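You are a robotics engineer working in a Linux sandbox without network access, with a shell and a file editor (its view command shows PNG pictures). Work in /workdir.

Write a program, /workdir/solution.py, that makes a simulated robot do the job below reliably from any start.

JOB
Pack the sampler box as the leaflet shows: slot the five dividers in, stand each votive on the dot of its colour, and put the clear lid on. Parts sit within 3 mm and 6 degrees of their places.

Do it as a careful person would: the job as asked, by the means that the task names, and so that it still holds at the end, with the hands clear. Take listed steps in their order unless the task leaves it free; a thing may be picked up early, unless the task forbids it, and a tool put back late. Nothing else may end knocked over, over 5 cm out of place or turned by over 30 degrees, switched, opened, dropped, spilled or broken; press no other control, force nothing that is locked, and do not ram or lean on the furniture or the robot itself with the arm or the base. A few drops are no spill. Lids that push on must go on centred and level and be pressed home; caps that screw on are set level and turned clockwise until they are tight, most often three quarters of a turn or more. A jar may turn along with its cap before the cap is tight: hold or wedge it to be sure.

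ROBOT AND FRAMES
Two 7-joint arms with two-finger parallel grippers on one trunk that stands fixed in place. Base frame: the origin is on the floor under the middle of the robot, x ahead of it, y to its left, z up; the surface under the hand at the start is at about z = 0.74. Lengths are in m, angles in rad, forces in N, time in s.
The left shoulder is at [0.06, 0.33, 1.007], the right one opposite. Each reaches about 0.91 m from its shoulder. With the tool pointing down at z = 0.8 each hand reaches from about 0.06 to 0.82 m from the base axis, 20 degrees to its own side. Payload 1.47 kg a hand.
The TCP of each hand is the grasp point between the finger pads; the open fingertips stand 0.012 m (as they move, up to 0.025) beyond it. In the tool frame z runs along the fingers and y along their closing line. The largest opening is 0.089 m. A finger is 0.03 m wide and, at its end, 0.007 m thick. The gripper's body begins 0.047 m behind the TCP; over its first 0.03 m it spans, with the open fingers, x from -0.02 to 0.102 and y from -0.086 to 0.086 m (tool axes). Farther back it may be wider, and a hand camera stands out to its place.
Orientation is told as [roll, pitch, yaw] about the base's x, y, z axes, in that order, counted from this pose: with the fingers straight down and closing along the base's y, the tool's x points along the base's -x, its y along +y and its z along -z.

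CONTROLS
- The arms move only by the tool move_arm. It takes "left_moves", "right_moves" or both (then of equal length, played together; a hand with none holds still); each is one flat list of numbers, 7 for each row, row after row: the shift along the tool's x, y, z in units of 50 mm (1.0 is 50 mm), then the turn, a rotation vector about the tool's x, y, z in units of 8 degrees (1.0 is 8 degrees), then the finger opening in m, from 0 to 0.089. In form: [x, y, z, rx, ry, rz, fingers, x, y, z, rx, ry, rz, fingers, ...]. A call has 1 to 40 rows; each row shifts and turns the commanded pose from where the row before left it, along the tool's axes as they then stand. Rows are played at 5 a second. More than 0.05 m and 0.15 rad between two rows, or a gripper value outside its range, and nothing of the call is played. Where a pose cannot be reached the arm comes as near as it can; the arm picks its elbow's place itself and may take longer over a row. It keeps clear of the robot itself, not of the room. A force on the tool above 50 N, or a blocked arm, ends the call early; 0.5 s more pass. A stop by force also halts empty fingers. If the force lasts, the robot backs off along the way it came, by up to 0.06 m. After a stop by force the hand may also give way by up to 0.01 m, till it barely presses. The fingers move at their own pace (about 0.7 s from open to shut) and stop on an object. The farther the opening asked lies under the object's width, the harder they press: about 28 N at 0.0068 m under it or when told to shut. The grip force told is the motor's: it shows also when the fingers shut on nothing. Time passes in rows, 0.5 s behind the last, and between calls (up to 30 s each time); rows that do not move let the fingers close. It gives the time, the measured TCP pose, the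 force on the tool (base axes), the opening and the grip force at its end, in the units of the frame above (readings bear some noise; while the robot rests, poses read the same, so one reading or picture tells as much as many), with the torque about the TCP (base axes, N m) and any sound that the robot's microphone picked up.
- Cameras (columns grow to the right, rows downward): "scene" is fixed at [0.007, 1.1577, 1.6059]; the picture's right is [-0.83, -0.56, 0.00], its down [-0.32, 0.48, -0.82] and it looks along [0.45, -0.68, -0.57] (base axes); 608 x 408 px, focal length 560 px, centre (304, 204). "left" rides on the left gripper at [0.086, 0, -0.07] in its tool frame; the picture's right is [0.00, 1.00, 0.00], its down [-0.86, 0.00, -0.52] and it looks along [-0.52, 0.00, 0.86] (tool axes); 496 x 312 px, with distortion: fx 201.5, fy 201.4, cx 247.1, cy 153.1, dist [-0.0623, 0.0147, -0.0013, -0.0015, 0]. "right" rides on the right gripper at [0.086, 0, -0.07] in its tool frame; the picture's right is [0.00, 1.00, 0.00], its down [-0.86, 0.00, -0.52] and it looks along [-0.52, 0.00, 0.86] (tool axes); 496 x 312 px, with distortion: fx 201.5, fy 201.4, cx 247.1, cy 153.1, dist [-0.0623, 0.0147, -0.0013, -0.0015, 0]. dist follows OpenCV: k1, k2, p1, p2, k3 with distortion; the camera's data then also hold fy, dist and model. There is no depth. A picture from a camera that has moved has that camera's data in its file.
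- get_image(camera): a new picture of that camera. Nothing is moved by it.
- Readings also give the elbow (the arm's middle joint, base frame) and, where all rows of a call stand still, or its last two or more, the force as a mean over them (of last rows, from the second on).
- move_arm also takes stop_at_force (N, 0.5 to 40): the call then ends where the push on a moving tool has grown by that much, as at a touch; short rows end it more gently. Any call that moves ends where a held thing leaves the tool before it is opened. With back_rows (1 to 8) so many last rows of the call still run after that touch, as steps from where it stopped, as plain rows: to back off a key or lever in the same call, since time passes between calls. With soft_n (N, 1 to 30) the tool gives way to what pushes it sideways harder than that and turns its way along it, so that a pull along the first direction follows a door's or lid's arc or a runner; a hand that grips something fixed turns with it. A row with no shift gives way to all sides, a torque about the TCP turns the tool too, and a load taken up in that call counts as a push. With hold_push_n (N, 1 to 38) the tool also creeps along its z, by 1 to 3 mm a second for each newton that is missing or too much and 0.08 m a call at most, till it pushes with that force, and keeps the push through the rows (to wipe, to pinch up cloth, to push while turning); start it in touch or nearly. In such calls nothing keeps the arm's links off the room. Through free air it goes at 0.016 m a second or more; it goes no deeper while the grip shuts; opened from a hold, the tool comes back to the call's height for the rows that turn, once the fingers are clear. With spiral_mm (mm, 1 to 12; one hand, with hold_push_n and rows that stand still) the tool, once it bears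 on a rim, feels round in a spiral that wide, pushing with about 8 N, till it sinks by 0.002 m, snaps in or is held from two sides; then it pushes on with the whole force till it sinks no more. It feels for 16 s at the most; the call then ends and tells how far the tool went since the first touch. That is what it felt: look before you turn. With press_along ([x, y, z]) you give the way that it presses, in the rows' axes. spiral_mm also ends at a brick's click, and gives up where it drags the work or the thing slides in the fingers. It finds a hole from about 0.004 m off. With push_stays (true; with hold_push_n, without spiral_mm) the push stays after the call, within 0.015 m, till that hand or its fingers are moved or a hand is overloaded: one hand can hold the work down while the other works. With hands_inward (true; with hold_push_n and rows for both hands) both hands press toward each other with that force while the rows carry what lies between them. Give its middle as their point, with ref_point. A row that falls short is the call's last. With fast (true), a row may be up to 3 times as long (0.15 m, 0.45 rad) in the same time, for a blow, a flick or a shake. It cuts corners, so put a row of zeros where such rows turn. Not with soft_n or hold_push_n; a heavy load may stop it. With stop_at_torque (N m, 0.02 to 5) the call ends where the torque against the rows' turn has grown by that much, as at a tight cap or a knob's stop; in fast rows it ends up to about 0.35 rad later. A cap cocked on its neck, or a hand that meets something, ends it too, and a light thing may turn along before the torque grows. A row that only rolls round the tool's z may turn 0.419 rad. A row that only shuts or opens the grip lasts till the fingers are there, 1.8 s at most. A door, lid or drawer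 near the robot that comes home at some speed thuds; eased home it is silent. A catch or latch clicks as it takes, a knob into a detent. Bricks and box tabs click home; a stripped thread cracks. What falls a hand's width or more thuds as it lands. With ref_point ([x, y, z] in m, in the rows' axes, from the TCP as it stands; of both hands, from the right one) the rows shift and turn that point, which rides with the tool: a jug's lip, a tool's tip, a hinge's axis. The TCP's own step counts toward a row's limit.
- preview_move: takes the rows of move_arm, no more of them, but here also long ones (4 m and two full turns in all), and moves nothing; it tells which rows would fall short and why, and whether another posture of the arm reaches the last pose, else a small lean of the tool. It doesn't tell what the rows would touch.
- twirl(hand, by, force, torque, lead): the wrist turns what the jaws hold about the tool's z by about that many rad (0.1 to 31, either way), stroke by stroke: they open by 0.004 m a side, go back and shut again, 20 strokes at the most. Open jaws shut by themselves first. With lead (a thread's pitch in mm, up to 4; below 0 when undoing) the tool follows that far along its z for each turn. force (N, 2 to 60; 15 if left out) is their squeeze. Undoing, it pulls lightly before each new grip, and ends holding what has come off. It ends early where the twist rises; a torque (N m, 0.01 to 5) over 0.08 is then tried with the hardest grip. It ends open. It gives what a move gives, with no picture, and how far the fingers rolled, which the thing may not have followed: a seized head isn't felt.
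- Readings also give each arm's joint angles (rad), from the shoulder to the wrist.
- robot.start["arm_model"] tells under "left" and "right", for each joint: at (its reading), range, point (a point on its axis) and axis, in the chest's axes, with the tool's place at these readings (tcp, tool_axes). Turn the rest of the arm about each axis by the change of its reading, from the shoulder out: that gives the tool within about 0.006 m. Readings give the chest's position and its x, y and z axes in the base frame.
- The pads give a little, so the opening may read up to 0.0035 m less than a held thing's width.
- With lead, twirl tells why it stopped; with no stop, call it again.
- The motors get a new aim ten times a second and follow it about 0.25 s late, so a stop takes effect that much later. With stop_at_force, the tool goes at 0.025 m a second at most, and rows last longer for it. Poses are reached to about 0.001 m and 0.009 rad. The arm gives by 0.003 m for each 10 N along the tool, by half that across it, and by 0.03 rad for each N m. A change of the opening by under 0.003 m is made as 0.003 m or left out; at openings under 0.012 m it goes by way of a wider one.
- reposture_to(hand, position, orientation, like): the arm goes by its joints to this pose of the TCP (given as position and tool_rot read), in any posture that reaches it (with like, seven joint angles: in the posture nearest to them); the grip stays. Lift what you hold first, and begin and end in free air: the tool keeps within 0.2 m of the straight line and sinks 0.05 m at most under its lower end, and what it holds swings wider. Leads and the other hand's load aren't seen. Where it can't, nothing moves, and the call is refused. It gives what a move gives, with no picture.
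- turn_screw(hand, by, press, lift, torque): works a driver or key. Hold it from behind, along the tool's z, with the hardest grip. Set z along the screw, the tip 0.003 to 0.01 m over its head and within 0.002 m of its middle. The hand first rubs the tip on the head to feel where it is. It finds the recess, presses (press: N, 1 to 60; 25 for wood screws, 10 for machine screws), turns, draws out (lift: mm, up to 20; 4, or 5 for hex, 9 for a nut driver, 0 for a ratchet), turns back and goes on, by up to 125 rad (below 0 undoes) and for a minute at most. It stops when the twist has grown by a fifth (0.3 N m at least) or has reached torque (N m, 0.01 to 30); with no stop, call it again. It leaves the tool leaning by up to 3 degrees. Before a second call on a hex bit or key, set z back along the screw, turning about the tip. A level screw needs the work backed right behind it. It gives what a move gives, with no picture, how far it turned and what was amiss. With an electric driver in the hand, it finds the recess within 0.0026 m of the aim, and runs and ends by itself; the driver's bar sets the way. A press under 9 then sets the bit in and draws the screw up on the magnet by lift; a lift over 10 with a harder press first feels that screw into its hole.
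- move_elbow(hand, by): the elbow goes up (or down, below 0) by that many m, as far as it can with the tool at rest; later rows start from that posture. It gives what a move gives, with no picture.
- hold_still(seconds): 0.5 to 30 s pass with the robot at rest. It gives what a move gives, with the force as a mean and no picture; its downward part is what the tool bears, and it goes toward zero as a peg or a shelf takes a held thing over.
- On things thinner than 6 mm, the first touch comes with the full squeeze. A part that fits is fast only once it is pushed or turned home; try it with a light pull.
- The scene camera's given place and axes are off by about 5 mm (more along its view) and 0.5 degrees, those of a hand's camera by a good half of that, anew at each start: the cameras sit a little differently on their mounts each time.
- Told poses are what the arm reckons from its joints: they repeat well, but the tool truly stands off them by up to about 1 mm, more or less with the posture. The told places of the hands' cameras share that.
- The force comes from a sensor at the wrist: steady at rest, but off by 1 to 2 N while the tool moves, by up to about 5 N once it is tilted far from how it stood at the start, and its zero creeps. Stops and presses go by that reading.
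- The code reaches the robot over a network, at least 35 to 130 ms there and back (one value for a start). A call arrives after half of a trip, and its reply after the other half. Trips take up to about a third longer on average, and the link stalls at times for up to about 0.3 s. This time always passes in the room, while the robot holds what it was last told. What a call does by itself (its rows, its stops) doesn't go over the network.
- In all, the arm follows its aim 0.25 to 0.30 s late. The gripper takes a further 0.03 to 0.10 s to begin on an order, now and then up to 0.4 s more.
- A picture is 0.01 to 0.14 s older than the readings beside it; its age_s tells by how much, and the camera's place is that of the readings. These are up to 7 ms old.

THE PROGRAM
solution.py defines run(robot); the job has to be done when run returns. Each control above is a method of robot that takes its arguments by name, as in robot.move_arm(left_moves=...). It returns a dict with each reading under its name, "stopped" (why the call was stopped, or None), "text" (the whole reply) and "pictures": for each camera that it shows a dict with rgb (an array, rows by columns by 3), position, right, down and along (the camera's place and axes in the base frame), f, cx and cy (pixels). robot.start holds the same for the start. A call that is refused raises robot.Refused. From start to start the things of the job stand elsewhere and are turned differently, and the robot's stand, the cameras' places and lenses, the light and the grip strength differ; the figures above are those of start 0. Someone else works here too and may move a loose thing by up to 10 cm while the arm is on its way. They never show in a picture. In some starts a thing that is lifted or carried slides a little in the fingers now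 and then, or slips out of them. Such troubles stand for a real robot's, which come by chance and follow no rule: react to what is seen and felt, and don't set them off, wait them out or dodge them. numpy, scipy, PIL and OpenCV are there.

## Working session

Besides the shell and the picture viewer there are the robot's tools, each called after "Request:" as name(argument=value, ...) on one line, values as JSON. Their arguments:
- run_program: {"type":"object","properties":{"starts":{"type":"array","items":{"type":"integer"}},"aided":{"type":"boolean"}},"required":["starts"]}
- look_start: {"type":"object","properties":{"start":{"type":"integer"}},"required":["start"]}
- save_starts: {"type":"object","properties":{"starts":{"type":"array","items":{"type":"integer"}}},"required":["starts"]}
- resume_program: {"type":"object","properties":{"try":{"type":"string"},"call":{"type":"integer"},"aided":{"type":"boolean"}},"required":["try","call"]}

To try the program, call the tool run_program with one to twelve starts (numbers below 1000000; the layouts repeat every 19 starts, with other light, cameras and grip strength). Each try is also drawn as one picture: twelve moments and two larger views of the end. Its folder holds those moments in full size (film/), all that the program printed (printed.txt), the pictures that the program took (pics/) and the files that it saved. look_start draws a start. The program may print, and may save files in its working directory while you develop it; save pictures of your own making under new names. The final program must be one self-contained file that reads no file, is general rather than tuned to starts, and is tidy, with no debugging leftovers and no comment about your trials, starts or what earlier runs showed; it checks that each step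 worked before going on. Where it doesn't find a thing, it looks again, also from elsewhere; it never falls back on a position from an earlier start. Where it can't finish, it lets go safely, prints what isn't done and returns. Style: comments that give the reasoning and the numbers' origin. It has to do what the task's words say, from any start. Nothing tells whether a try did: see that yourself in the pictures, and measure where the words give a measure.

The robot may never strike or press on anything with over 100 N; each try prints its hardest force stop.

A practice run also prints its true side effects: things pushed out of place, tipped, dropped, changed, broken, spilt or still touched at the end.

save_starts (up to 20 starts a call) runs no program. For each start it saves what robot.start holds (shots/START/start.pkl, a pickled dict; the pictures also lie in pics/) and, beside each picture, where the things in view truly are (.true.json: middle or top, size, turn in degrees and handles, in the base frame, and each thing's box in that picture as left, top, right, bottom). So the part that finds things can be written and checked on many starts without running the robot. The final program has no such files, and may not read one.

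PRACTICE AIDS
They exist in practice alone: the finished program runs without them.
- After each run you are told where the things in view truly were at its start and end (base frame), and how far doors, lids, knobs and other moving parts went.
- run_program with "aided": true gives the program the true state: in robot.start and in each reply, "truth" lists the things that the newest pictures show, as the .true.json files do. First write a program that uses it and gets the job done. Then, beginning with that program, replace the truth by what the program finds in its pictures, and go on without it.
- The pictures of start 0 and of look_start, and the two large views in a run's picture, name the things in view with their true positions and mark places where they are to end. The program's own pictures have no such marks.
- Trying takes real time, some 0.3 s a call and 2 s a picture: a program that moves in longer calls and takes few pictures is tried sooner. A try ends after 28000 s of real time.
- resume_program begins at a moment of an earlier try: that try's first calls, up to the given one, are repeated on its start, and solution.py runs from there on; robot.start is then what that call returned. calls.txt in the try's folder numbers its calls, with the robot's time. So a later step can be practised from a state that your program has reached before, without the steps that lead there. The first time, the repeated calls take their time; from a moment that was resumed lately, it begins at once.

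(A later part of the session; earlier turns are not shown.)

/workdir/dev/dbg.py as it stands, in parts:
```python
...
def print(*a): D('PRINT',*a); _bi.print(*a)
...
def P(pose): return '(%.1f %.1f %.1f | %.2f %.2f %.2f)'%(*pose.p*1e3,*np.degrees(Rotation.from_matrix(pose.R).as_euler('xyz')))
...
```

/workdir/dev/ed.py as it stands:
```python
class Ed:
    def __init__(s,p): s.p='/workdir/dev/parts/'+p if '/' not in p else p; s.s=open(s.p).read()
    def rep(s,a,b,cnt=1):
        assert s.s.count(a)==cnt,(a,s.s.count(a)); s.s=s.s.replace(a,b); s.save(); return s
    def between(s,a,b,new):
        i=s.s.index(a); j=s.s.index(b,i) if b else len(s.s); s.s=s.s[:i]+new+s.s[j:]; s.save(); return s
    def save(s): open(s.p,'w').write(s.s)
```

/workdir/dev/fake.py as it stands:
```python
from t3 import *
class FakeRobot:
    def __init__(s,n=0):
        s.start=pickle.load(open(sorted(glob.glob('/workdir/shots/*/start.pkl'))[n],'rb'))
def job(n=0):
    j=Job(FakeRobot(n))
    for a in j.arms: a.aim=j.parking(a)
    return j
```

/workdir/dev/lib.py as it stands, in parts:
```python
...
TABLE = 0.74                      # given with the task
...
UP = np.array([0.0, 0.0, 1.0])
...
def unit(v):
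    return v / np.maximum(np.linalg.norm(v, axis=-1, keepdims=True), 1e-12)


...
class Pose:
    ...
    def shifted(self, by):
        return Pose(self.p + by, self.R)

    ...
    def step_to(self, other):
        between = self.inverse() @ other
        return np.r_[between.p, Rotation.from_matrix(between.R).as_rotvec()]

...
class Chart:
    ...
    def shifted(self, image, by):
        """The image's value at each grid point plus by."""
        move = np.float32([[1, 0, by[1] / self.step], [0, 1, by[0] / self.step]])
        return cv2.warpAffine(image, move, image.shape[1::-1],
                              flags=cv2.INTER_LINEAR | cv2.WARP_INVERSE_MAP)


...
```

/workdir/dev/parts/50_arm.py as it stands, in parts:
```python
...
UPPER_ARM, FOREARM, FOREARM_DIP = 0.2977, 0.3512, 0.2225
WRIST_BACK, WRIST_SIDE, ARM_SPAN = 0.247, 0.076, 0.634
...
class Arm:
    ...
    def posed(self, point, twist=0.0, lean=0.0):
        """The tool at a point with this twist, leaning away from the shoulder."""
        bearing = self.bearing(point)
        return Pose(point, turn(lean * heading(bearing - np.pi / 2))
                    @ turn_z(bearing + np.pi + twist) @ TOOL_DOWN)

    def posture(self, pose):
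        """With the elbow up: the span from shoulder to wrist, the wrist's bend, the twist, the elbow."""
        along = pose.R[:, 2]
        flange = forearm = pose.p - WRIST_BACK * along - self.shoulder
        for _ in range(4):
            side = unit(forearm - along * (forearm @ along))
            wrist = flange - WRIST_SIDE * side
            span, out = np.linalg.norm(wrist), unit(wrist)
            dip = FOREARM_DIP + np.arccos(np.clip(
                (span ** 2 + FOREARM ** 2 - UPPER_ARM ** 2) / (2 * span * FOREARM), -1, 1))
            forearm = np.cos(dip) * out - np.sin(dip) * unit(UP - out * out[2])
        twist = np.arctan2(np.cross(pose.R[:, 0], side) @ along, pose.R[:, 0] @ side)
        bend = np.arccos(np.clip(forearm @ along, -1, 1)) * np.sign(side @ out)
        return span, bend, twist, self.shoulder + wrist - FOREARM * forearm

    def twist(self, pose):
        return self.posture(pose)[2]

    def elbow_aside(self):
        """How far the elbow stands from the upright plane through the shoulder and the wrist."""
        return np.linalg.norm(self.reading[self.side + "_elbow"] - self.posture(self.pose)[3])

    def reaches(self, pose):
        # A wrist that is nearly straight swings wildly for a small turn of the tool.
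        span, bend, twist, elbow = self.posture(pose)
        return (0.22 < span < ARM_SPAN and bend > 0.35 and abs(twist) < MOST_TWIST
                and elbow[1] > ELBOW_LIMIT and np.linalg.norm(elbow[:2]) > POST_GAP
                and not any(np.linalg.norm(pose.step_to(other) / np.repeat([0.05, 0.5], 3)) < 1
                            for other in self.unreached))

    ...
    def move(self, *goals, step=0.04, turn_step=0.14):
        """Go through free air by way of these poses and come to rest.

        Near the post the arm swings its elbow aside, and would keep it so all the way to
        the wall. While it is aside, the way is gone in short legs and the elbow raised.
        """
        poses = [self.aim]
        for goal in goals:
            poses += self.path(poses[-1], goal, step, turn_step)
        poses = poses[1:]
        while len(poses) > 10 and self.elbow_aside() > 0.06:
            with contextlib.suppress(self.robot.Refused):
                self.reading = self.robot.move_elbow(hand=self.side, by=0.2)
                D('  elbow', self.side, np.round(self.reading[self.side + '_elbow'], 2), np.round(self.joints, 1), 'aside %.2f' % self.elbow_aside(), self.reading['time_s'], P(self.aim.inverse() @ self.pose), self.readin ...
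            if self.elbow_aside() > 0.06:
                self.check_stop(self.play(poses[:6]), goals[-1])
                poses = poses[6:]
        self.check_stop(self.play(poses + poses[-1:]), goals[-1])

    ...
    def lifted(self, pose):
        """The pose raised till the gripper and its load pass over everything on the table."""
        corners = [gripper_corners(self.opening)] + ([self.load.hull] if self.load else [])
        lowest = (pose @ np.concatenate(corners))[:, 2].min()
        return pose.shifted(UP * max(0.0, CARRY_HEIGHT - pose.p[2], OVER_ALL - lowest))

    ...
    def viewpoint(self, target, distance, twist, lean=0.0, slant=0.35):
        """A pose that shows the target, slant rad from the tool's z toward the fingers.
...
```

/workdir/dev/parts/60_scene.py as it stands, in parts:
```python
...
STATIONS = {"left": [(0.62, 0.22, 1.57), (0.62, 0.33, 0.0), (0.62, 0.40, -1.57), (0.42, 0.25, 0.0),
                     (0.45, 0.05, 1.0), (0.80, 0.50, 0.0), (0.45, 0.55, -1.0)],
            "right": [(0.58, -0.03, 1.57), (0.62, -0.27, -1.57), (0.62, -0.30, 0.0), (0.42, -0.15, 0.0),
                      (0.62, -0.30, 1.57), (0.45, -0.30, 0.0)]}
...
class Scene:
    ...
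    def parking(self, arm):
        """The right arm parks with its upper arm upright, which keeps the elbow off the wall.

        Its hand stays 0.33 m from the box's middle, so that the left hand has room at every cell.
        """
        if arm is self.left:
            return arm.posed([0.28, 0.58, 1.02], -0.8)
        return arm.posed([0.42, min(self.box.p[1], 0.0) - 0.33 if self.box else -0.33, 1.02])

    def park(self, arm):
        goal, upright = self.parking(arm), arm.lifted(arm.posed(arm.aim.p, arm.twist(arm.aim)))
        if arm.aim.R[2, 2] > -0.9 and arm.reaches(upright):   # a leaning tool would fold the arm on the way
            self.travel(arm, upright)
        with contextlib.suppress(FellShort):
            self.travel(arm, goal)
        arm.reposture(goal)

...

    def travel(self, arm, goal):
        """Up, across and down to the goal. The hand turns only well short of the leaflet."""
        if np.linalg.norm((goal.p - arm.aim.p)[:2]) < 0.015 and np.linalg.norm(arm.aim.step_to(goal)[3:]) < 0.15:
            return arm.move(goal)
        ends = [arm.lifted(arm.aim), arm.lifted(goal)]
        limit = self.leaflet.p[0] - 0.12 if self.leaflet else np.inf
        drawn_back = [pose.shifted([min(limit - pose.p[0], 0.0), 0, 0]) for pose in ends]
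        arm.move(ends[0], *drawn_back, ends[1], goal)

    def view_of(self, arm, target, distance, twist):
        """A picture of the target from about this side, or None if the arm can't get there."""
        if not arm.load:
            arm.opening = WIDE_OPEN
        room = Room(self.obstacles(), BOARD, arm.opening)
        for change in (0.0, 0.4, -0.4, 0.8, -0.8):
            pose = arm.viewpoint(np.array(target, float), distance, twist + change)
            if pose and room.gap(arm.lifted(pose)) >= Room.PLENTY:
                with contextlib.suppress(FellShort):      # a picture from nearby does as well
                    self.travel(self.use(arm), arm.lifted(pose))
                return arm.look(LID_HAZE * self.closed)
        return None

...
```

Request:
run_program(starts=[24,20,26], aided=true)

```text
start 24: the program ran to its end; ended at 621 s after 394 calls; force stops 0; side effects: none; picture: runs/022_start24/film.png
truly, at the start (base frame, m): sampler box middle [0.546, 0.108, 0.757], turned 94.0 degrees; long divider middle [0.669, -0.173, 0.762], turned -90.0 degrees; long divider middle [0.638, -0.173, 0.762], turned -90.0 degrees; short divider middle [0.607, -0.173, 0.762], turned -90.0 degrees; short divider middle [0.576, -0.173, 0.762], turned -90.0 degrees; short divider middle [0.545, -0.173, 0.762], turned -90.0 degrees; votive middle [0.627, 0.42, 0.773], turned -90.0 degrees; votive middle [0.694, 0.286, 0.773], turned -90.0 degrees; votive middle [0.56, 0.353, 0.773], turned -90.0 degrees; votive middle [0.694, 0.42, 0.773], turned -90.0 degrees; votive middle [0.818, 0.275, 0.768], turned 21.0 degrees; votive middle [0.627, 0.353, 0.773], turned -90.0 degrees; votive middle [0.78, 0.525, 0.765], turned 152.0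 degrees; votive middle [0.56, 0.286, 0.773], turned -90.0 degrees; votive middle [0.694, 0.353, 0.773], turned -90.0 degrees; votive middle [0.56, 0.42, 0.773], turned -90.0 degrees
truly, at the end (base frame, m): sampler box middle [0.546, 0.108, 0.757], turned 94.0 degrees; long divider middle [0.669, -0.173, 0.762], turned -90.0 degrees; long divider middle [0.638, -0.173, 0.762], turned -90.0 degrees; short divider middle [0.607, -0.173, 0.762], turned -90.0 degrees; short divider middle [0.576, -0.173, 0.762], turned -90.0 degrees; short divider middle [0.545, -0.173, 0.762], turned -90.0 degrees; votive middle [0.627, 0.42, 0.773], turned -90.0 degrees; votive middle [0.694, 0.286, 0.773], turned -90.0 degrees; votive middle [0.56, 0.353, 0.773], turned -90.0 degrees; votive middle [0.694, 0.42, 0.773], turned -90.0 degrees; votive middle [0.37, 0.181, 0.765], turned -163.0 degrees; votive middle [0.627, 0.353, 0.773], turned -90.0 degrees; votive middle [0.78, 0.525, 0.765], turned 152.0 degrees; votive middle [0.56, 0.286, 0.773], turned -90.0 degrees; votive middle [0.694, 0.353, 0.773], turned -90.0 degrees; votive middle [0.56, 0.42, 0.773], turned -90.0 degrees
toppled ['purple(818.3 274.6 768.0 | 0.80 0.06 0.59)!']
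STOOD after 2
LAY purple(370.0 0.0 758.2 | 0.00 1.00 0.00)
trouble the right arm: stopped in row 5 (right hand): the arm was blocked; the commanded pose is now the measured one
STOOD after 2
LAY purple(370.0 0.0 758.2 | 0.50 -0.87 0.00)
STOOD after 1
The box is packed and closed.

start 20: the program ran to its end; ended at 790 s after 498 calls; force stops 0; side effects: none; picture: runs/022_start20/film.png
truly, at the start (base frame, m): sampler box middle [0.512, -0.029, 0.757], turned -89.0 degrees; long divider middle [0.62, -0.321, 0.762], turned -92.0 degrees; long divider middle [0.589, -0.32, 0.762], turned -92.0 degrees; short divider middle [0.558, -0.319, 0.762], turned -92.0 degrees; short divider middle [0.527, -0.318, 0.762], turned -92.0 degrees; short divider middle [0.496, -0.317, 0.762], turned -92.0 degrees; votive middle [0.576, 0.27, 0.773], turned -90.0 degrees; votive middle [0.643, 0.136, 0.773], turned -90.0 degrees; votive middle [0.509, 0.203, 0.773], turned -90.0 degrees; votive middle [0.643, 0.27, 0.773], turned -90.0 degrees; votive middle [0.728, 0.161, 0.773], turned 20.0 degrees; votive middle [0.576, 0.203, 0.773], turned -90.0 degrees; votive middle [0.704, 0.367, 0.765], turned -161.0 degrees; votive middle [0.509, 0.136, 0.773], turned -90.0 degrees; votive middle [0.643, 0.203, 0.773], turned -90.0 degrees; votive middle [0.509, 0.27, 0.773], turned -90.0 degrees
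truly, at the end (base frame, m): sampler box middle [0.512, -0.029, 0.757], turned -89.0 degrees; long divider middle [0.62, -0.321, 0.762], turned -92.0 degrees; long divider middle [0.589, -0.32, 0.762], turned -92.0 degrees; short divider middle [0.558, -0.319, 0.762], turned -92.0 degrees; short divider middle [0.527, -0.318, 0.762], turned -92.0 degrees; short divider middle [0.496, -0.317, 0.762], turned -92.0 degrees; votive middle [0.576, 0.27, 0.773], turned -90.0 degrees; votive middle [0.643, 0.136, 0.773], turned -90.0 degrees; votive middle [0.509, 0.203, 0.773], turned -90.0 degrees; votive middle [0.643, 0.27, 0.773], turned -90.0 degrees; votive middle [0.728, 0.161, 0.773], turned 20.0 degrees; votive middle [0.576, 0.203, 0.773], turned -90.0 degrees; votive middle [0.704, 0.367, 0.765], turned -161.0 degrees; votive middle [0.509, 0.136, 0.773], turned -90.0 degrees; votive middle [0.643, 0.203, 0.773], turned -90.0 degrees; votive middle [0.509, 0.27, 0.773], turned -90.0 degrees
toppled ['red(780.7 292.5 758.3 | 1.00 0.09 0.03)!']
trouble the right arm: stopped in row 6 (right hand): the held thing left the tool; the commanded pose is now the measured one
STOOD after 3
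LAY red(370.0 120.0 758.2 | -0.00 -1.00 0.00)
STOOD after 2
LAY red(370.0 0.0 758.2 | -1.00 0.00 0.00)
STOOD after 1
The box is packed and closed.

start 26: the program ran to its end; ended at 654 s after 414 calls; force stops 0; side effects: none; picture: runs/022_start26/film.png
truly, at the start (base frame, m): sampler box middle [0.584, 0.034, 0.757], turned -176.0 degrees; long divider middle [0.669, -0.223, 0.762], turned -90.0 degrees; long divider middle [0.638, -0.223, 0.762], turned -90.0 degrees; short divider middle [0.607, -0.223, 0.762], turned -90.0 degrees; short divider middle [0.576, -0.223, 0.762], turned -90.0 degrees; short divider middle [0.545, -0.223, 0.762], turned -90.0 degrees; votive middle [0.627, 0.37, 0.773], turned -90.0 degrees; votive middle [0.694, 0.236, 0.773], turned -90.0 degrees; votive middle [0.56, 0.303, 0.773], turned -90.0 degrees; votive middle [0.694, 0.37, 0.773], turned -90.0 degrees; votive middle [0.818, 0.232, 0.769], turned 0.0 degrees; votive middle [0.627, 0.303, 0.773], turned -90.0 degrees; votive middle [0.793, 0.327, 0.773], turned 38.0 degrees; votive middle [0.56, 0.236, 0.773], turned -90.0 degrees; votive middle [0.694, 0.303, 0.773], turned -90.0 degrees; votive middle [0.56, 0.37, 0.773], turned -90.0 degrees
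truly, at the end (base frame, m): sampler box middle [0.584, 0.034, 0.757], turned -176.0 degrees; long divider middle [0.669, -0.223, 0.762], turned -90.0 degrees; long divider middle [0.638, -0.223, 0.762], turned -90.0 degrees; short divider middle [0.607, -0.223, 0.762], turned -90.0 degrees; short divider middle [0.576, -0.223, 0.762], turned -90.0 degrees; short divider middle [0.545, -0.223, 0.762], turned -90.0 degrees; votive middle [0.627, 0.37, 0.773], turned -90.0 degrees; votive middle [0.694, 0.236, 0.773], turned -90.0 degrees; votive middle [0.694, 0.37, 0.773], turned -90.0 degrees; votive middle [0.37, 0.3, 0.765], turned 104.0 degrees; votive middle [0.627, 0.303, 0.773], turned -90.0 degrees; votive middle [0.793, 0.327, 0.773], turned 38.0 degrees; votive middle [0.56, 0.236, 0.773], turned -90.0 degrees; votive middle [0.694, 0.303, 0.773], turned -90.0 degrees; votive middle [0.627, 0.236, 0.773], turned -90.0 degrees; votive middle [0.66, 0.492, 0.765], turned 42.0 degrees
toppled ['purple(817.5 232.1 769.1 | 0.75 -0.00 0.66)!']
STOOD after 2
LAY purple(370.0 30.0 758.2 | -1.00 0.00 0.00)
STOOD after 1
LAY purple(370.0 30.0 758.2 | -0.00 -1.00 0.00)
STOOD after 1
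The box is packed and closed.
```

```bash
cd /workdir/dev; grep -h -B9 -A5 'blocked' ../runs/022_start24/dbg.txt | grep '  mv\|elbow' | sed 's/miss=\[[^]]*\] \[[^]]*\]//; s/F=\[[^]]*\] w=[^ ]*//' | cut -c1-190 | head -16; echo; grep -h '  elbow' ../runs/022_start*/dbg.txt | wc -l;  grep -h '  elbow' ../runs/022_start26/dbg.txt | cut -c1-200 | head -24;  grep -h '  mv r' ../runs/022_start*/dbg.txt | grep -o 'el=\[[^]]*\]' | awk -F, '{print $2}' | sort -n | head -5 | xargs; grep -h -B6 'left the tool' ../runs/022_start20/dbg.txt | sed 's/miss=\[[^]]*\] \[[^]]*\]//' | cut -c1-150 | head -8
```

```text
  mv r n=6 t=388.5 p=[417.7, 28.7, 991.3]   el=[0.11, -0.27, 1.29] q=[1.1, 0.1, -0.3, 1.8, 0.0, 1.2, 0.1] as=0.08  
  elbow right [ 0.11 -0.27  1.29] [ 1.1  0.1 -0.3  1.8  0.   1.2  0.1] aside 0.08 389.5 (-0.0 -0.3 -0.2 | -0.04 0.13 -0.18) time_s: 389.5
  mv r n=6 t=392.1 p=[418.9, -197.1, 1009.4]   el=[0.04, -0.39, 1.3] q=[0.9, -0.4, -0.5, 2.2, -0.2, 1.2, 0.3] as=0.10  
  mv r n=7 t=394.3 p=[419.2, -306.0, 1016.3]   el=[0.01, -0.41, 1.29] q=[0.7, -0.5, -0.5, 2.3, -0.2, 1.3, 0.2] as=0.12 stopped in row 5 (right hand): the arm was blocked; the commanded pose 
  mv r n=2 t=396.1 p=[419.1, -305.9, 1016.4]   el=[0.01, -0.41, 1.29] q=[0.7, -0.5, -0.5, 2.3, -0.2, 1.3, 0.2] as=0.12  
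  elbow right [ 0.   -0.39  1.29] [ 0.5 -0.4 -0.4  2.3 -0.2  1.3  0.2] aside 0.10 400.3 (-0.4 1.2 0.2 | 0.08 0.00 -0.00) time_s: 400.3
  mv r n=6 t=616.8 p=[376.2, 28.8, 913.8]   el=[0.1, -0.27, 1.29] q=[1.2, 0.1, -0.4, 2.1, 0.0, 1.0, 0.1] as=0.08  
  elbow right [ 0.1  -0.26  1.29] [ 1.2  0.1 -0.4  2.1  0.   1.   0.1] aside 0.08 617.7 (-0.6 -0.1 0.2 | 0.06 -0.08 -0.06) time_s: 617.7
  mv r n=6 t=619.7 p=[403.0, -197.7, 981.2]   el=[0.04, -0.41, 1.29] q=[1.0, -0.4, -0.5, 2.3, -0.2, 1.2, 0.3] as=0.11  
  mv r n=7 t=620.8 p=[409.3, -240.2, 992.9]   el=[0.03, -0.42, 1.29] q=[0.9, -0.5, -0.6, 2.3, -0.3, 1.2, 0.3] as=0.12 stopped in row 3 (right hand): the arm was blocked (forearm on something

373
  elbow left [-0.    0.26  1.29] [-0.8 -0.5 -0.   2.4 -0.   1.3 -0.8] aside 0.08 7.5 (0.3 -0.2 0.0 | -0.00 -0.11 -0.09) time_s: 7.5
  elbow left [0.02 0.27 1.3 ] [-0.8 -0.4  0.3  2.3  0.1  1.3 -0.1] aside 0.09 10.2 (-0.4 -0.4 0.2 | -0.14 -0.05 -0.03) time_s: 10.2
  elbow left [0.21 0.35 1.26] [-0.3  0.4  0.5  1.5 -0.2  1.4  1.6] aside 0.09 15.2 (0.1 -0.2 0.3 | 0.04 0.16 0.05) time_s: 15.2
  elbow left [0.24 0.26 1.24] [ 0.3  0.5  0.3  1.5 -0.2  1.1  2.1] aside 0.08 20.3 (0.2 -0.4 -0.2 | 0.08 0.08 -0.06) time_s: 20.3
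  elbow left [0.23 0.26 1.24] [ 0.4  0.5  0.2  1.5 -0.1  1.1  0.8] aside 0.08 25.9 (0.5 -0.1 -0.4 | 0.00 0.08 -0.22) time_s: 25.9
  elbow left [0.24 0.28 1.24] [ 0.2  0.5  0.4  1.6 -0.2  1.  -0.6] aside 0.09 31.5 (0.2 0.1 -0.3 | -0.08 0.00 -0.09) time_s: 31.5
  elbow left [0.24 0.28 1.23] [ 0.2  0.5  0.4  1.5 -0.2  1.1 -1.8] aside 0.09 39.1 (0.1 -0.1 -0.3 | 0.05 0.03 -0.02) time_s: 39.1
  elbow left [0.23 0.28 1.24] [ 0.2  0.5  0.4  1.6 -0.2  1.1 -1.4] aside 0.09 42.0 (-0.0 0.4 -0.2 | 0.02 0.08 0.05) time_s: 42.0
  elbow left [0.22 0.29 1.25] [ 0.2  0.4  0.2  1.6 -0.1  1.2 -0.7] aside 0.08 44.6 (-0.2 -0.1 0.0 | -0.02 -0.04 0.08) time_s: 44.6
  elbow left [0.21 0.29 1.26] [ 0.2  0.4  0.1  1.6 -0.   1.2  0. ] aside 0.08 47.3 (-0.1 -0.1 0.0 | 0.00 0.10 -0.04) time_s: 47.3
  elbow left [0.2  0.3  1.26] [ 0.3  0.3 -0.2  1.5  0.1  1.3  1.5] aside 0.08 53.2 (-0.2 0.5 0.2 | 0.00 0.00 0.21) time_s: 53.2
  elbow left [0.23 0.33 1.25] [ 0.   0.4 -0.   1.3  0.   1.4 -0. ] aside 0.08 59.0 (-0.0 0.2 0.1 | 0.08 0.08 -0.11) time_s: 59.0
  elbow left [0.2  0.35 1.27] [-0.2  0.3  0.1  1.5 -0.   1.3 -1.5] aside 0.08 65.1 (0.1 -0.3 -0.1 | -0.08 -0.00 0.19) time_s: 65.1
  elbow right [-0.01 -0.33  1.3 ] [ 0.  -0.4 -0.   2.3 -0.   1.3  0. ] aside 0.08 71.8 (-0.3 0.3 0.0 | -0.11 0.17 0.08) time_s: 71.8
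  elbow right [ 0.03 -0.33  1.3 ] [ 0.2 -0.3  0.   2.2  0.   1.2 -0.3] aside 0.08 74.5 (-0.3 -0.1 -0.2 | -0.16 0.11 0.14) time_s: 74.5
  elbow right [ 0.26 -0.23  1.21] [ 0.4  0.7  0.3  1.3 -0.2  1.2 -1.9] aside 0.09 82.8 (-0.4 0.2 -0.3 | -0.00 0.16 0.13) time_s: 82.8
  elbow right [ 0.24 -0.22  1.21] [ 0.5  0.6  0.1  1.3 -0.1  1.2 -0.7] aside 0.08 88.1 (0.1 -0.3 -0.2 | 0.08 0.08 -0.07) time_s: 88.1
  elbow right [ 0.23 -0.2   1.22] [ 0.7  0.6 -0.1  1.4  0.1  1.1  0.7] aside 0.08 93.7 (0.5 0.2 -0.3 | -0.00 -0.08 -0.14) time_s: 93.7
  elbow right [ 0.22 -0.18  1.21] [ 0.8  0.7 -0.3  1.3  0.2  1.2  1.8] aside 0.09 99.9 (0.1 -0.1 -0.3 | 0.12 -0.00 -0.18) time_s: 99.9
  elbow left [-0.    0.26  1.29] [-0.8 -0.5 -0.   2.4 -0.   1.3 -0.8] aside 0.08 108.5 (-0.0 0.1 0.4 | 0.17 0.00 0.02) time_s: 108.5
  elbow left [0.01 0.28 1.3 ] [-0.7 -0.4  0.2  2.4  0.1  1.1 -0.6] aside 0.08 111.2 (-0.2 -0.0 -0.1 | -0.04 -0.02 -0.06) time_s: 111.2
  elbow left [0.33 0.31 1.13] [ 0.   1.   0.2  0.9 -0.2  1.1  0.1] aside 0.08 117.1 (-0.3 0.1 -0.8 | -0.06 0.02 -0.12) time_s: 117.1
  elbow left [0.28 0.32 1.21] [-0.   0.6  0.2  1.5 -0.2  0.9 -0.1] aside 0.08 119.8 (0.1 0.3 0.1 | -0.05 0.22 -0.07) time_s: 119.8
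  elbow left [0.33 0.31 1.14] [ 0.1  0.9  0.1  1.  -0.1  1.  -1.2] aside 0.08 124.8 (-0.5 -0.1 -0.1 | -0.05 -0.00 0.22) time_s: 124.8
-0.43 -0.42 -0.42 -0.42 -0.41
votive green(506.0 267.6 766.3 | -0.00 0.00 1.00) sup 0.43 n 19 doubt [2.07, 1.29, 0.67, 0.0, 0.0] hinted 
near red(371.8 178.1 757.6 | -0.86 -0.50 0.03) rise -8.8
  mv r n=2 t=263.3 p=[357.8, 176.8, 859.7]  F=[0.3, 0.5, -0.8] w=0.0502/0 el=[0.16, -0.22, 1.27] q=[0.7, 0.4, 0.4, 2.1, -1.4, 0.5, -1.5] as=0.09  
  mv r n=4 t=264.7 p=[359.5, 174.9, 820.3]  F=[0.2, 0.5, -0.5] w=0.0502/0 el=[0.17, -0.2, 1.25] q=[0.7, 0.4, 0.4, 2.1, -1.5, 0.5, -1.3] as=0.09  
  mv r n=11 t=267.5 p=[360.8, 173.0, 775.1]  F=[0.1, 0.1, -0.5] w=0.0502/0 el=[0.19, -0.18, 1.23] q=[0.8, 0.5, 0.3, 2.0, -1.7, 0.5, -1.2] as=0.09  
  mv r n=2 t=269.0 p=[360.7, 173.1, 775.5]  F=[0.2, 0.8, -0.8] w=0.0372/27 el=[0.19, -0.18, 1.23] q=[0.8, 0.5, 0.3, 2.0, -1.6, 0.5, -1.2] as=0.09  
  mv r n=7 t=270.6 p=[359.1, 175.8, 830.4]  F=[-0.1, 0.1, -0.7] w=0.0000/22 el=[0.17, -0.21, 1.26] q=[0.7, 0.4, 0.4, 2.1, -1.5, 0.5, -1.4] as=0.09 sto
PRINT trouble the right arm: stopped in row 6 (right hand): the held thing left the tool; the commanded pose is now the measured one
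```

```bash
cd /workdir/dev; python3 - <<'E'
from ed import Ed
e=Ed('50_arm.py')
e.between('''            dip = FOREARM_DIP + np.arccos''','''    def twist(self''','''            dip = np.arccos(np.clip((span ** 2 + FOREARM ** 2 - UPPER_ARM ** 2) / (2 * span * FOREARM), -1, 1))
            down = -unit(UP - out * out[2])
            forearm = np.cos(dip + FOREARM_DIP) * out + np.sin(dip + FOREARM_DIP) * down
        twist = np.arctan2(np.cross(pose.R[:, 0], side) @ along, pose.R[:, 0] @ side)
        bend = np.arccos(np.clip(forearm @ along, -1, 1)) * np.sign(side @ out)
        return span, bend, twist, self.shoulder + wrist - FOREARM * (np.cos(dip) * out + np.sin(dip) * down)

''')
e.rep('''        """How far the elbow stands from the upright plane through the shoulder and the wrist."""''','''        """How far the elbow stands from where it would be at its highest."""''')
e.rep("self.elbow_aside() > 0.06","self.elbow_aside() > 0.05",2)
e=Ed('60_scene.py')
e.rep("arm.posed([0.42, min(","arm.posed([0.50, min(")
e.between('''        goal, upright = self.parking''','''        with contextlib.suppress(FellShort):
            self.travel(arm, goal)''','''        goal = self.parking(arm)
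''')
e.between('''    def travel(self''','''    def view_of''','''    def turning_place(self, arm, pose):
        """Where the hand may turn and go across: well short of the leaflet, and upright.

        A leaning tool would fold the arm on the way, so it is first swung in under the wrist.
        """
        upright = arm.lifted(arm.posed(pose.p - WRIST_BACK * pose.R[:, 2] * [1, 1, 0], arm.twist(pose)))
        if pose.R[2, 2] > -0.85 and arm.reaches(upright):
            pose = upright
        limit = self.leaflet.p[0] - 0.12 if self.leaflet else np.inf
        return pose.shifted([min(limit - pose.p[0], 0.0), 0, 0])

    def travel(self, arm, goal):
        """Up, across and down to the goal."""
        if np.linalg.norm((goal.p - arm.aim.p)[:2]) < 0.015 and np.linalg.norm(arm.aim.step_to(goal)[3:]) < 0.15:
            return arm.move(goal)
        ends = [arm.lifted(arm.aim), arm.lifted(goal)]
        arm.move(ends[0], *(self.turning_place(arm, pose) for pose in ends), ends[1], goal)

''')
E
./build.sh dev/test_topple.py dev/dbg.py; ./r.sh <<'E'
from fake import *
j=job()
for a in j.arms:
    print(a.side,a.posture(j.parking(a)), a.posture(a.pose)[3], a.reading[a.side+'_elbow'])
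    for x,y,t in STATIONS[a.side]:
        p=a.viewpoint(np.array([x,y,TABLE]),0.37,t); print('  ',(x,y,t),p and (P(p),a.posture(p)[3].round(2)))
E
```

```text
left (np.float64(0.3656848934822528), np.float64(1.2836262829249947), np.float64(-0.8000000000000005), array([-0.0019,  0.26  ,  1.2897])) [-0.0613  0.3451  1.2786] [0.025, 0.5299, 1.2249]
   (0.62, 0.22, 1.57) ('(627.8 259.8 1017.8 | 180.00 0.00 78.85)', array([0.2 , 0.31, 1.27]))
   (0.62, 0.33, 0.0) ('(660.6 330.0 1017.8 | 180.00 0.00 -0.00)', array([0.23, 0.33, 1.25]))
   (0.62, 0.4, -1.57) ('(625.1 359.7 1017.8 | 180.00 0.00 -82.83)', array([0.2 , 0.34, 1.27]))
   (0.42, 0.25, 0.0) ('(459.6 241.2 1017.8 | 180.00 0.00 -12.52)', array([0.04, 0.33, 1.3 ]))
   (0.45, 0.05, 1.0) ('(487.7 65.0 1017.8 | 180.00 0.00 21.63)', array([0.13, 0.29, 1.29]))
   (0.8, 0.5, 0.0) ('(757.8 490.3 1017.4 | 180.00 -17.19 12.93)', array([0.27, 0.38, 1.21]))
   (0.45, 0.55, -1.0) ('(485.9 531.0 1017.8 | 180.00 0.00 -27.88)', array([0.1 , 0.35, 1.3 ]))
right (np.float64(0.44748367567990677), np.float64(1.2418241217130217), np.float64(-1.2246467991473532e-16), array([ 0.0748, -0.33  ,  1.3043])) [ 0.1375 -0.2638  1.2867] [0.1419, -0.2689, 1.287]
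   (0.58, -0.03, 1.57) ('(559.8 5.2 1017.8 | 180.00 0.00 119.93)', array([ 0.21, -0.23,  1.25]))
   (0.62, -0.27, -1.57) ('(624.4 -310.3 1017.8 | 180.00 0.00 -83.84)', array([ 0.2 , -0.33,  1.27]))
   (0.62, -0.3, 0.0) ('(660.5 -297.8 1017.8 | 180.00 0.00 3.07)', array([ 0.23, -0.32,  1.25]))
   (0.42, -0.15, 0.0) ('(456.3 -131.9 1017.8 | 180.00 0.00 26.55)', array([ 0.08, -0.32,  1.3 ]))
   (0.62, -0.3, 1.57) ('(617.9 -259.5 1017.8 | 180.00 0.00 93.02)', array([ 0.19, -0.31,  1.27]))
   (0.45, -0.3, 0.0) ('(490.5 -296.9 1017.8 | 180.00 0.00 4.40)', array([ 0.07, -0.33,  1.3 ]))
```

Request:
run_program(starts=[43,45,39], aided=true)

```text
start 43: the program ran to its end; ended at 512 s after 197 calls; force stops 0; side effects: none; picture: runs/023_start43/film.png
truly, at the start (base frame, m): sampler box middle [0.546, 0.108, 0.757], turned 94.0 degrees; long divider middle [0.669, -0.173, 0.762], turned -90.0 degrees; long divider middle [0.638, -0.173, 0.762], turned -90.0 degrees; short divider middle [0.607, -0.173, 0.762], turned -90.0 degrees; short divider middle [0.576, -0.173, 0.762], turned -90.0 degrees; short divider middle [0.545, -0.173, 0.762], turned -90.0 degrees; votive middle [0.627, 0.42, 0.773], turned -90.0 degrees; votive middle [0.694, 0.286, 0.773], turned -90.0 degrees; votive middle [0.56, 0.353, 0.773], turned -90.0 degrees; votive middle [0.694, 0.42, 0.773], turned -90.0 degrees; votive middle [0.818, 0.275, 0.768], turned 21.0 degrees; votive middle [0.627, 0.353, 0.773], turned -90.0 degrees; votive middle [0.78, 0.525, 0.765], turned 152.0 degrees; votive middle [0.56, 0.286, 0.773], turned -90.0 degrees; votive middle [0.694, 0.353, 0.773], turned -90.0 degrees; votive middle [0.56, 0.42, 0.773], turned -90.0 degrees
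truly, at the end (base frame, m): sampler box middle [0.546, 0.108, 0.757], turned 94.0 degrees; long divider middle [0.669, -0.173, 0.762], turned -90.0 degrees; long divider middle [0.638, -0.173, 0.762], turned -90.0 degrees; short divider middle [0.607, -0.173, 0.762], turned -90.0 degrees; short divider middle [0.576, -0.173, 0.762], turned -90.0 degrees; short divider middle [0.545, -0.173, 0.762], turned -90.0 degrees; votive middle [0.627, 0.42, 0.773], turned -90.0 degrees; votive middle [0.694, 0.286, 0.773], turned -90.0 degrees; votive middle [0.56, 0.353, 0.773], turned -90.0 degrees; votive middle [0.694, 0.42, 0.773], turned -90.0 degrees; votive middle [0.37, 0.18, 0.765], turned 110.0 degrees; votive middle [0.627, 0.353, 0.773], turned -90.0 degrees; votive middle [0.78, 0.525, 0.765], turned 152.0 degrees; votive middle [0.56, 0.286, 0.773], turned -90.0 degrees; votive middle [0.694, 0.353, 0.773], turned -90.0 degrees; votive middle [0.56, 0.42, 0.773], turned -90.0 degrees
toppled ['purple(818.1 274.4 768.6 | 0.80 0.06 0.60)!']
STOOD after 2
LAY purple(370.0 120.0 758.2 | -1.00 0.00 0.00)
STOOD after 1
LAY purple(370.0 60.0 758.2 | 0.50 -0.87 0.00)
STOOD after 1
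The box is packed and closed.

start 45: the program ran to its end; ended at 471 s after 184 calls; force stops 0; side effects: none; picture: runs/023_start45/film.png
truly, at the start (base frame, m): sampler box middle [0.584, 0.034, 0.757], turned -176.0 degrees; long divider middle [0.669, -0.223, 0.762], turned -90.0 degrees; long divider middle [0.638, -0.223, 0.762], turned -90.0 degrees; short divider middle [0.607, -0.223, 0.762], turned -90.0 degrees; short divider middle [0.576, -0.223, 0.762], turned -90.0 degrees; short divider middle [0.545, -0.223, 0.762], turned -90.0 degrees; votive middle [0.626, 0.37, 0.773], turned -90.0 degrees; votive middle [0.693, 0.236, 0.773], turned -90.0 degrees; votive middle [0.559, 0.303, 0.773], turned -90.0 degrees; votive middle [0.693, 0.37, 0.773], turned -90.0 degrees; votive middle [0.818, 0.232, 0.769], turned 0.0 degrees; votive middle [0.626, 0.303, 0.773], turned -90.0 degrees; votive middle [0.793, 0.327, 0.773], turned 38.0 degrees; votive middle [0.559, 0.236, 0.773], turned -90.0 degrees; votive middle [0.693, 0.303, 0.773], turned -90.0 degrees; votive middle [0.559, 0.37, 0.773], turned -90.0 degrees
truly, at the end (base frame, m): sampler box middle [0.584, 0.034, 0.757], turned -176.0 degrees; long divider middle [0.669, -0.223, 0.762], turned -90.0 degrees; long divider middle [0.638, -0.223, 0.762], turned -90.0 degrees; short divider middle [0.607, -0.223, 0.762], turned -90.0 degrees; short divider middle [0.576, -0.223, 0.762], turned -90.0 degrees; short divider middle [0.545, -0.223, 0.762], turned -90.0 degrees; votive middle [0.626, 0.37, 0.773], turned -90.0 degrees; votive middle [0.693, 0.236, 0.773], turned -90.0 degrees; votive middle [0.559, 0.303, 0.773], turned -90.0 degrees; votive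 middle [0.693, 0.37, 0.773], turned -90.0 degrees; votive middle [0.371, 0.241, 0.765], turned -64.0 degrees; votive middle [0.626, 0.303, 0.773], turned -90.0 degrees; votive middle [0.793, 0.327, 0.773], turned 38.0 degrees; votive middle [0.559, 0.236, 0.773], turned -90.0 degrees; votive middle [0.693, 0.303, 0.773], turned -90.0 degrees; votive middle [0.559, 0.37, 0.773], turned -90.0 degrees
toppled ['purple(818.7 231.4 769.3 | 0.75 -0.00 0.66)!']
STOOD after 2
LAY purple(400.0 210.0 758.2 | 0.87 -0.50 0.00)
STOOD after 1
LAY purple(400.0 0.0 758.2 | 0.50 -0.87 0.00)
STOOD after 1
The box is packed and closed.

start 39: the program ran to its end; ended at 251 s after 95 calls; force stops 0; side effects: none; picture: runs/023_start39/film.png
truly, at the start (base frame, m): sampler box middle [0.512, -0.029, 0.757], turned -89.0 degrees; long divider middle [0.62, -0.321, 0.762], turned -92.0 degrees; long divider middle [0.589, -0.32, 0.762], turned -92.0 degrees; short divider middle [0.558, -0.319, 0.762], turned -92.0 degrees; short divider middle [0.527, -0.318, 0.762], turned -92.0 degrees; short divider middle [0.496, -0.317, 0.762], turned -92.0 degrees; votive middle [0.577, 0.27, 0.773], turned -90.0 degrees; votive middle [0.644, 0.136, 0.773], turned -90.0 degrees; votive middle [0.51, 0.203, 0.773], turned -90.0 degrees; votive middle [0.644, 0.27, 0.773], turned -90.0 degrees; votive middle [0.728, 0.161, 0.773], turned 20.0 degrees; votive middle [0.577, 0.203, 0.773], turned -90.0 degrees; votive middle [0.705, 0.367, 0.765], turned -161.0 degrees; votive middle [0.51, 0.136, 0.773], turned -90.0 degrees; votive middle [0.644, 0.203, 0.773], turned -90.0 degrees; votive middle [0.51, 0.27, 0.773], turned -90.0 degrees
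truly, at the end (base frame, m): sampler box middle [0.512, -0.029, 0.757], turned -89.0 degrees; long divider middle [0.62, -0.321, 0.762], turned -92.0 degrees; long divider middle [0.589, -0.32, 0.762], turned -92.0 degrees; short divider middle [0.558, -0.319, 0.762], turned -92.0 degrees; short divider middle [0.527, -0.318, 0.762], turned -92.0 degrees; short divider middle [0.496, -0.317, 0.762], turned -92.0 degrees; votive middle [0.577, 0.27, 0.773], turned -90.0 degrees; votive middle [0.644, 0.136, 0.773], turned -90.0 degrees; votive middle [0.51, 0.203, 0.773], turned -90.0 degrees; votive middle [0.644, 0.27, 0.773], turned -90.0 degrees; votive middle [0.728, 0.161, 0.773], turned 20.0 degrees; votive middle [0.577, 0.203, 0.773], turned -90.0 degrees; votive middle [0.705, 0.367, 0.765], turned -161.0 degrees; votive middle [0.51, 0.136, 0.773], turned -90.0 degrees; votive middle [0.644, 0.203, 0.773], turned -90.0 degrees; votive middle [0.51, 0.27, 0.773], turned -90.0 degrees
toppled ['red(781.6 291.0 758.7 | 1.00 0.09 0.02)!']
trouble there is no place to set the votive down
trouble there is no place to set the votive down
trouble there is no place to set the votive down
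try: _run(_Spy(robot))
         ~~~~^^^^^^^^^^^^^
  File "solution.py", line 1980, in run
    failed = job.work()
  File "solution.py", line 2029, in _work
    v=stand(top[0]) if top else self.find_votive(colour,np.zeros(3))
      ~~~~~^^^^^^^^
  File "solution.py", line 2019, in stand
    if not v.sure: v=self.inspect(v)
           ^^^^^^
AttributeError: 'NoneType' object has no attribute 'sure'
```

```bash
cd /workdir/dev; cat > el.sh <<'E'
#!/bin/bash
# el.sh run: elbow statistics
for d in /workdir/runs/$1_start*; do f=$d/dbg.txt; echo "$(basename $d) raises $(grep -c '  elbow' $f) R min y $(grep -h '  mv r' $f | grep -o 'el=\[[^]]*\]' | awk -F, '{print $2}' | sort -n | head -3 | xargs) aside R $(grep -h '  mv r' $f | grep -o 'as=[0-9.]*' | sort | tail -2 | xargs) L $(grep -h '  mv l' $f | grep -o 'as=[0-9.]*' | sort | tail -2 | xargs) L max y $(grep -h '  mv l' $f | grep -o 'el=\[[^]]*\]' | awk -F, '{print $2}' | sort -n | tail -1)"; done
E
chmod +x el.sh; ./el.sh 023;  grep -h '  elbow' ../runs/023_start43/dbg.txt | cut -c1-110 | head -20
```

```text
023_start39 raises 7 R min y -0.34 -0.28 -0.27 aside R as=0.03 as=0.03 L as=0.15 as=0.17 L max y  0.39
023_start43 raises 14 R min y -0.36 -0.36 -0.35 aside R as=0.22 as=0.22 L as=0.09 as=0.09 L max y  0.39
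023_start45 raises 12 R min y -0.37 -0.36 -0.35 aside R as=0.21 as=0.21 L as=0.08 as=0.08 L max y  0.37
  elbow left [0.21 0.35 1.26] [-0.3  0.4  0.5  1.5 -0.2  1.4  1.6] aside 0.04 12.4 (0.2 -0.1 0.4 | -0.02 0.16 
  elbow left [0.19 0.3  1.27] [ 0.1  0.3  0.4  1.8 -0.1  1.   0.8] aside 0.02 20.6 (0.1 -0.3 -0.1 | -0.08 -0.0
  elbow left [0.19 0.3  1.27] [ 0.   0.3  0.4  1.9 -0.1  1.  -1.8] aside 0.03 31.0 (0.4 -0.3 -0.2 | -0.07 0.07
  elbow right [ 0.21 -0.17  1.21] [ 0.8  0.6  0.3  1.8  1.7  0.5 -2.3] aside 0.03 205.3 (0.7 0.0 -0.3 | 0.13 0
  elbow left [-0.03  0.28  1.28] [-0.3 -0.5  0.4  2.8  0.3  0.9 -0.2] aside 0.06 222.4 (1.1 -0.6 0.3 | 0.03 0.
  elbow right [ 0.2  -0.16  1.21] [ 0.8  0.7  0.2  1.7  1.7  0.6 -2.3] aside 0.02 254.4 (0.4 -0.3 0.3 | 0.15 -
  elbow right [ 0.12 -0.2   1.27] [ 1.2  0.3 -0.2  1.9  0.1  0.9  1.2] aside 0.02 278.4 (0.4 0.2 0.1 | -0.03 0
  elbow left [0.04 0.3  1.3 ] [-0.2 -0.2  0.6  2.2  0.1  1.1 -0.1] aside 0.04 302.3 (-0.0 0.3 0.8 | 0.08 0.08 
  elbow right [ 0.28 -0.16  1.11] [ 0.6  1.1  0.5  1.   0.6  1.2 -1.9] aside 0.05 331.2 (0.6 -0.3 0.7 | 0.17 -
  elbow right [ 0.2  -0.17  1.21] [ 0.8  0.6  0.2  1.8  1.7  0.5 -2.3] aside 0.03 347.3 (0.1 -0.2 -0.3 | 0.02 
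  elbow left [-0.04  0.28  1.28] [-0.3 -0.5  0.4  2.8  0.3  0.9 -0.2] aside 0.06 364.4 (0.4 -0.1 0.3 | 0.16 0.
  elbow right [ 0.2  -0.16  1.21] [ 0.8  0.7  0.2  1.7  1.7  0.5 -2.3] aside 0.03 396.7 (0.4 0.2 -0.0 | -0.24 
  elbow left [0.04 0.3  1.3 ] [-0.1 -0.2  0.6  2.2  0.1  1.1 -0.1] aside 0.04 453.7 (-0.2 0.7 1.4 | 0.32 -0.10
  elbow right [ 0.29 -0.19  1.13] [ 0.5  1.   0.4  1.1  0.6  1.6 -2.2] aside 0.03 485.6 (-0.1 0.4 0.0 | 0.18 -
```

```bash
cd /workdir/dev; grep -v '^votive [^r]' ../runs/023_start39/dbg.txt | sed -n '/toppled/,$p' | sed 's/doubt \[[^]]*\]//; s/miss=\[[^]]*\] \[[^]]*\]//; s/F=\[[^]]*\]//' | cut -c1-170 | head -42
```

```text
PRINT toppled ['red(781.6 291.0 758.7 | 1.00 0.09 0.02)!']
  mv l n=22 t=107.8 p=[422.0, 128.8, 978.2]   w=0.0888/0 el=[0.04, 0.3, 1.3] q=[-0.0, -0.2, 0.5, 2.2, 0.1, 1.1, -0.1] as=0.03  
  [pic 16 left view_of/bare_spots/plan_aside t=108 cpu=12]
plan left red(781.6 291.0 758.7 | 1.00 0.09 0.02)! hold red(18.0 0.0 20.6 | 1.00 0.00 -0.00) gap 7.1
  mv l n=17 t=115.2 p=[763.3, 286.9, 863.6]   w=0.0500/0 el=[0.34, 0.33, 1.12] q=[-0.0, 1.0, 0.3, 0.8, -0.3, 1.3, 0.3] as=0.02  
  [pic 17 left take_votive/attempt/stand t=115 cpu=15]
votive red(781.4 291.4 758.4 | 1.00 0.09 0.03)! sup 0.93 n 41  hinted old
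near red(781.4 291.4 758.4 | 1.00 0.09 0.03) rise -9.7
  mv l n=2 t=116.5 p=[762.8, 288.9, 863.4]   w=0.0500/0 el=[0.33, 0.33, 1.13] q=[-0.1, 1.0, 0.3, 0.9, -0.2, 1.3, 0.2] as=0.02  
  mv l n=3 t=117.7 p=[763.1, 289.8, 822.5]   w=0.0500/0 el=[0.34, 0.34, 1.12] q=[-0.1, 1.0, 0.3, 0.9, -0.3, 1.2, 0.3] as=0.02  
  mv l n=10 t=120.3 p=[763.2, 289.5, 777.9]   w=0.0500/0 el=[0.34, 0.34, 1.1] q=[-0.1, 1.1, 0.3, 1.0, -0.3, 1.1, 0.3] as=0.02  
  mv l n=2 t=121.7 p=[763.3, 289.3, 778.0]   w=0.0360/28 el=[0.34, 0.34, 1.1] q=[-0.1, 1.1, 0.3, 1.0, -0.3, 1.1, 0.3] as=0.02  
  mv l n=8 t=123.9 p=[763.1, 289.1, 838.8]   w=0.0360/28 el=[0.33, 0.33, 1.12] q=[-0.1, 1.0, 0.3, 0.9, -0.2, 1.2, 0.2] as=0.02  
  [pic 18 left see_held_votive/set_votive_aside/attempt t=124 cpu=15]
held red(17.8 0.2 20.3 | 1.00 -0.00 -0.00) sup 0.93 n 28 
aside red(370.0 180.0 758.2 | -1.00 0.00 0.00)
  mv l n=35 t=133.2 p=[387.8, 175.1, 874.9]   w=0.0360/28 el=[0.05, 0.29, 1.3] q=[-0.2, -0.2, 0.8, 2.5, -0.1, 0.9, -2.6] as=0.04  
  [pic 19 left see_held_votive/set_votive_aside/attempt t=133 cpu=17]
held red(19.2 0.4 20.6 | 1.00 -0.00 -0.00) sup 0.83 n 25 
  mv l n=4 t=134.8 p=[388.8, 176.1, 808.4]   w=0.0360/28 el=[0.11, 0.3, 1.3] q=[-0.3, 0.0, 0.8, 2.5, -0.3, 0.7, -2.4] as=0.00  
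  mv l n=8 t=137.0 p=[388.8, 175.8, 779.8]   w=0.0360/28 el=[0.14, 0.32, 1.29] q=[-0.3, 0.1, 0.8, 2.5, -0.4, 0.6, -2.3] as=0.03 stopped in row 8 (left hand): the force on
lowered True (0.4 0.2 -1.4 | -0.12 -0.07 0.24) [1.0, 1.1, 0.0]
  mv l n=2 t=138.2 p=[389.0, 175.8, 780.0]   w=0.0500/0 el=[0.14, 0.31, 1.29] q=[-0.3, 0.1, 0.8, 2.5, -0.4, 0.6, -2.3] as=0.03  
  mv l n=6 t=140.0 p=[388.8, 164.5, 839.4]   w=0.0500/0 el=[0.08, 0.3, 1.3] q=[-0.3, -0.1, 0.8, 2.5, -0.1, 0.8, -2.5] as=0.02  
  mv l n=28 t=146.2 p=[352.9, 189.7, 875.0]   w=0.0888/0 el=[-0.04, 0.22, 1.26] q=[-0.5, -0.6, 1.0, 2.7, 0.6, 1.0, -0.5] as=0.15  
  [pic 20 left view_of/<genexpr>/inspect t=146 cpu=17]
votive red(370.4 182.1 758.5 | -1.00 -0.00 -0.01)! sup 0.80 n 35  hinted old
  elbow left [0.   0.34 1.3 ] [ 0.3 -0.4  0.1  2.7  0.1  0.8 -0.1] aside 0.01 148.0 (0.2 -0.3 0.2 | -0.08 0.14 -0.17) time_s: 148.0
left_position: [0.3529, 0.1897, 0.8748]
left_tool_rot: [0.002, 0.004, 2.695]
left_forc
  mv l n=17 t=152.0 p=[279.1, 579.9, 1019.6]   w=0.0888/0 el=[-0.07, 0.33, 1.28] q=[-0.2, -0.6, -0.5, 2.3, -0.3, 1.3, -0.5] as=0.10  
  mv l n=19 t=157.9 p=[372.7, 199.7, 874.2]   w=0.0888/0 el=[0.01, 0.3, 1.3] q=[-0.1, -0.3, 0.5, 2.6, 0.2, 0.8, -1.4] as=0.04  
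  [pic 21 left view_of/<genexpr>/inspect t=158 cpu=17]
votive red(370.2 181.2 758.9 | -1.00 0.01 -0.01) sup 0.71 n 30  hinted old
  mv l n=24 t=163.6 p=[355.1, 166.9, 874.4]   w=0.0888/0 el=[-0.03, 0.24, 1.28] q=[-0.4, -0.5, 0.9, 2.6, 0.5, 0.9, 0.8] as=0.12  
  [pic 22 left view_of/<genexpr>/inspect t=164 cpu=17]
votive red(370.2 181.3 758.5 | -1.00 -0.00 -0.02)! sup 0.91 n 40  hinted old
inspected red(370.3 181.5 758.6 | -1.00 0.01 -0.03) sup 0.80 n 104 
  elbow left [0.02 0.34 1.3 ] [ 0.4 -0.3  0.1  2.6  0.1  0.8  1.2] aside 0.01 169.9 (0.2 -0.8 0.2 | 0.03 -0.08 -0.06) time_s: 169.9
left_position: [0.3545, 0.1677, 0.8746]
left_tool_rot: [0.0, -0.002, -2.391]
```

```bash
cd /workdir/dev; sed -i "s/, self.reading\['text'\]\[:100\])/)/" parts/50_arm.py; grep -v '^votive [^r]\|  mv\|^left_\|^right_\|elbow' ../runs/023_start39/dbg.txt | sed -n '/pic 22/,$p' | sed 's/doubt \[[^]]*\]//' | cut -c1-170 | head -16
```

```text
  [pic 22 left view_of/<genexpr>/inspect t=164 cpu=17]
votive red(370.2 181.3 758.5 | -1.00 -0.00 -0.02)! sup 0.91 n 40  hinted old
inspected red(370.3 181.5 758.6 | -1.00 0.01 -0.03) sup 0.80 n 104 
  [pic 23 left view_of/bare_spots/plan_aside t=180 cpu=22]
votive red(370.4 181.2 758.5 | -1.00 0.02 -0.02) sup 0.91 n 40  hinted old
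plan right red(370.3 181.5 758.6 | -1.00 0.01 -0.03)! hold red(-8.8 0.0 26.4 | 0.87 0.00 -0.50) gap 4.4
  [pic 24 right take_votive/attempt/stand t=200 cpu=28]
votive red(370.5 182.5 757.3 | -1.00 0.01 -0.01)! sup 0.98 n 43  hinted old
near red(370.5 182.5 757.3 | -1.00 0.01 -0.01) rise -9.4
  [pic 25 right see_held_votive/set_votive_aside/attempt t=209 cpu=28]
held red(-11.4 0.0 28.0 | 0.86 -0.00 -0.50) sup 0.94 n 16 
PRINT trouble there is no place to set the votive down
  [pic 26 right see_held_votive/set_votive_aside/attempt t=221 cpu=37]
held red(-11.6 0.0 28.2 | 0.86 -0.00 -0.51) sup 0.88 n 15 
PRINT trouble there is no place to set the votive down
  [pic 27 right see_held_votive/set_votive_aside/attempt t=231 cpu=45]
```

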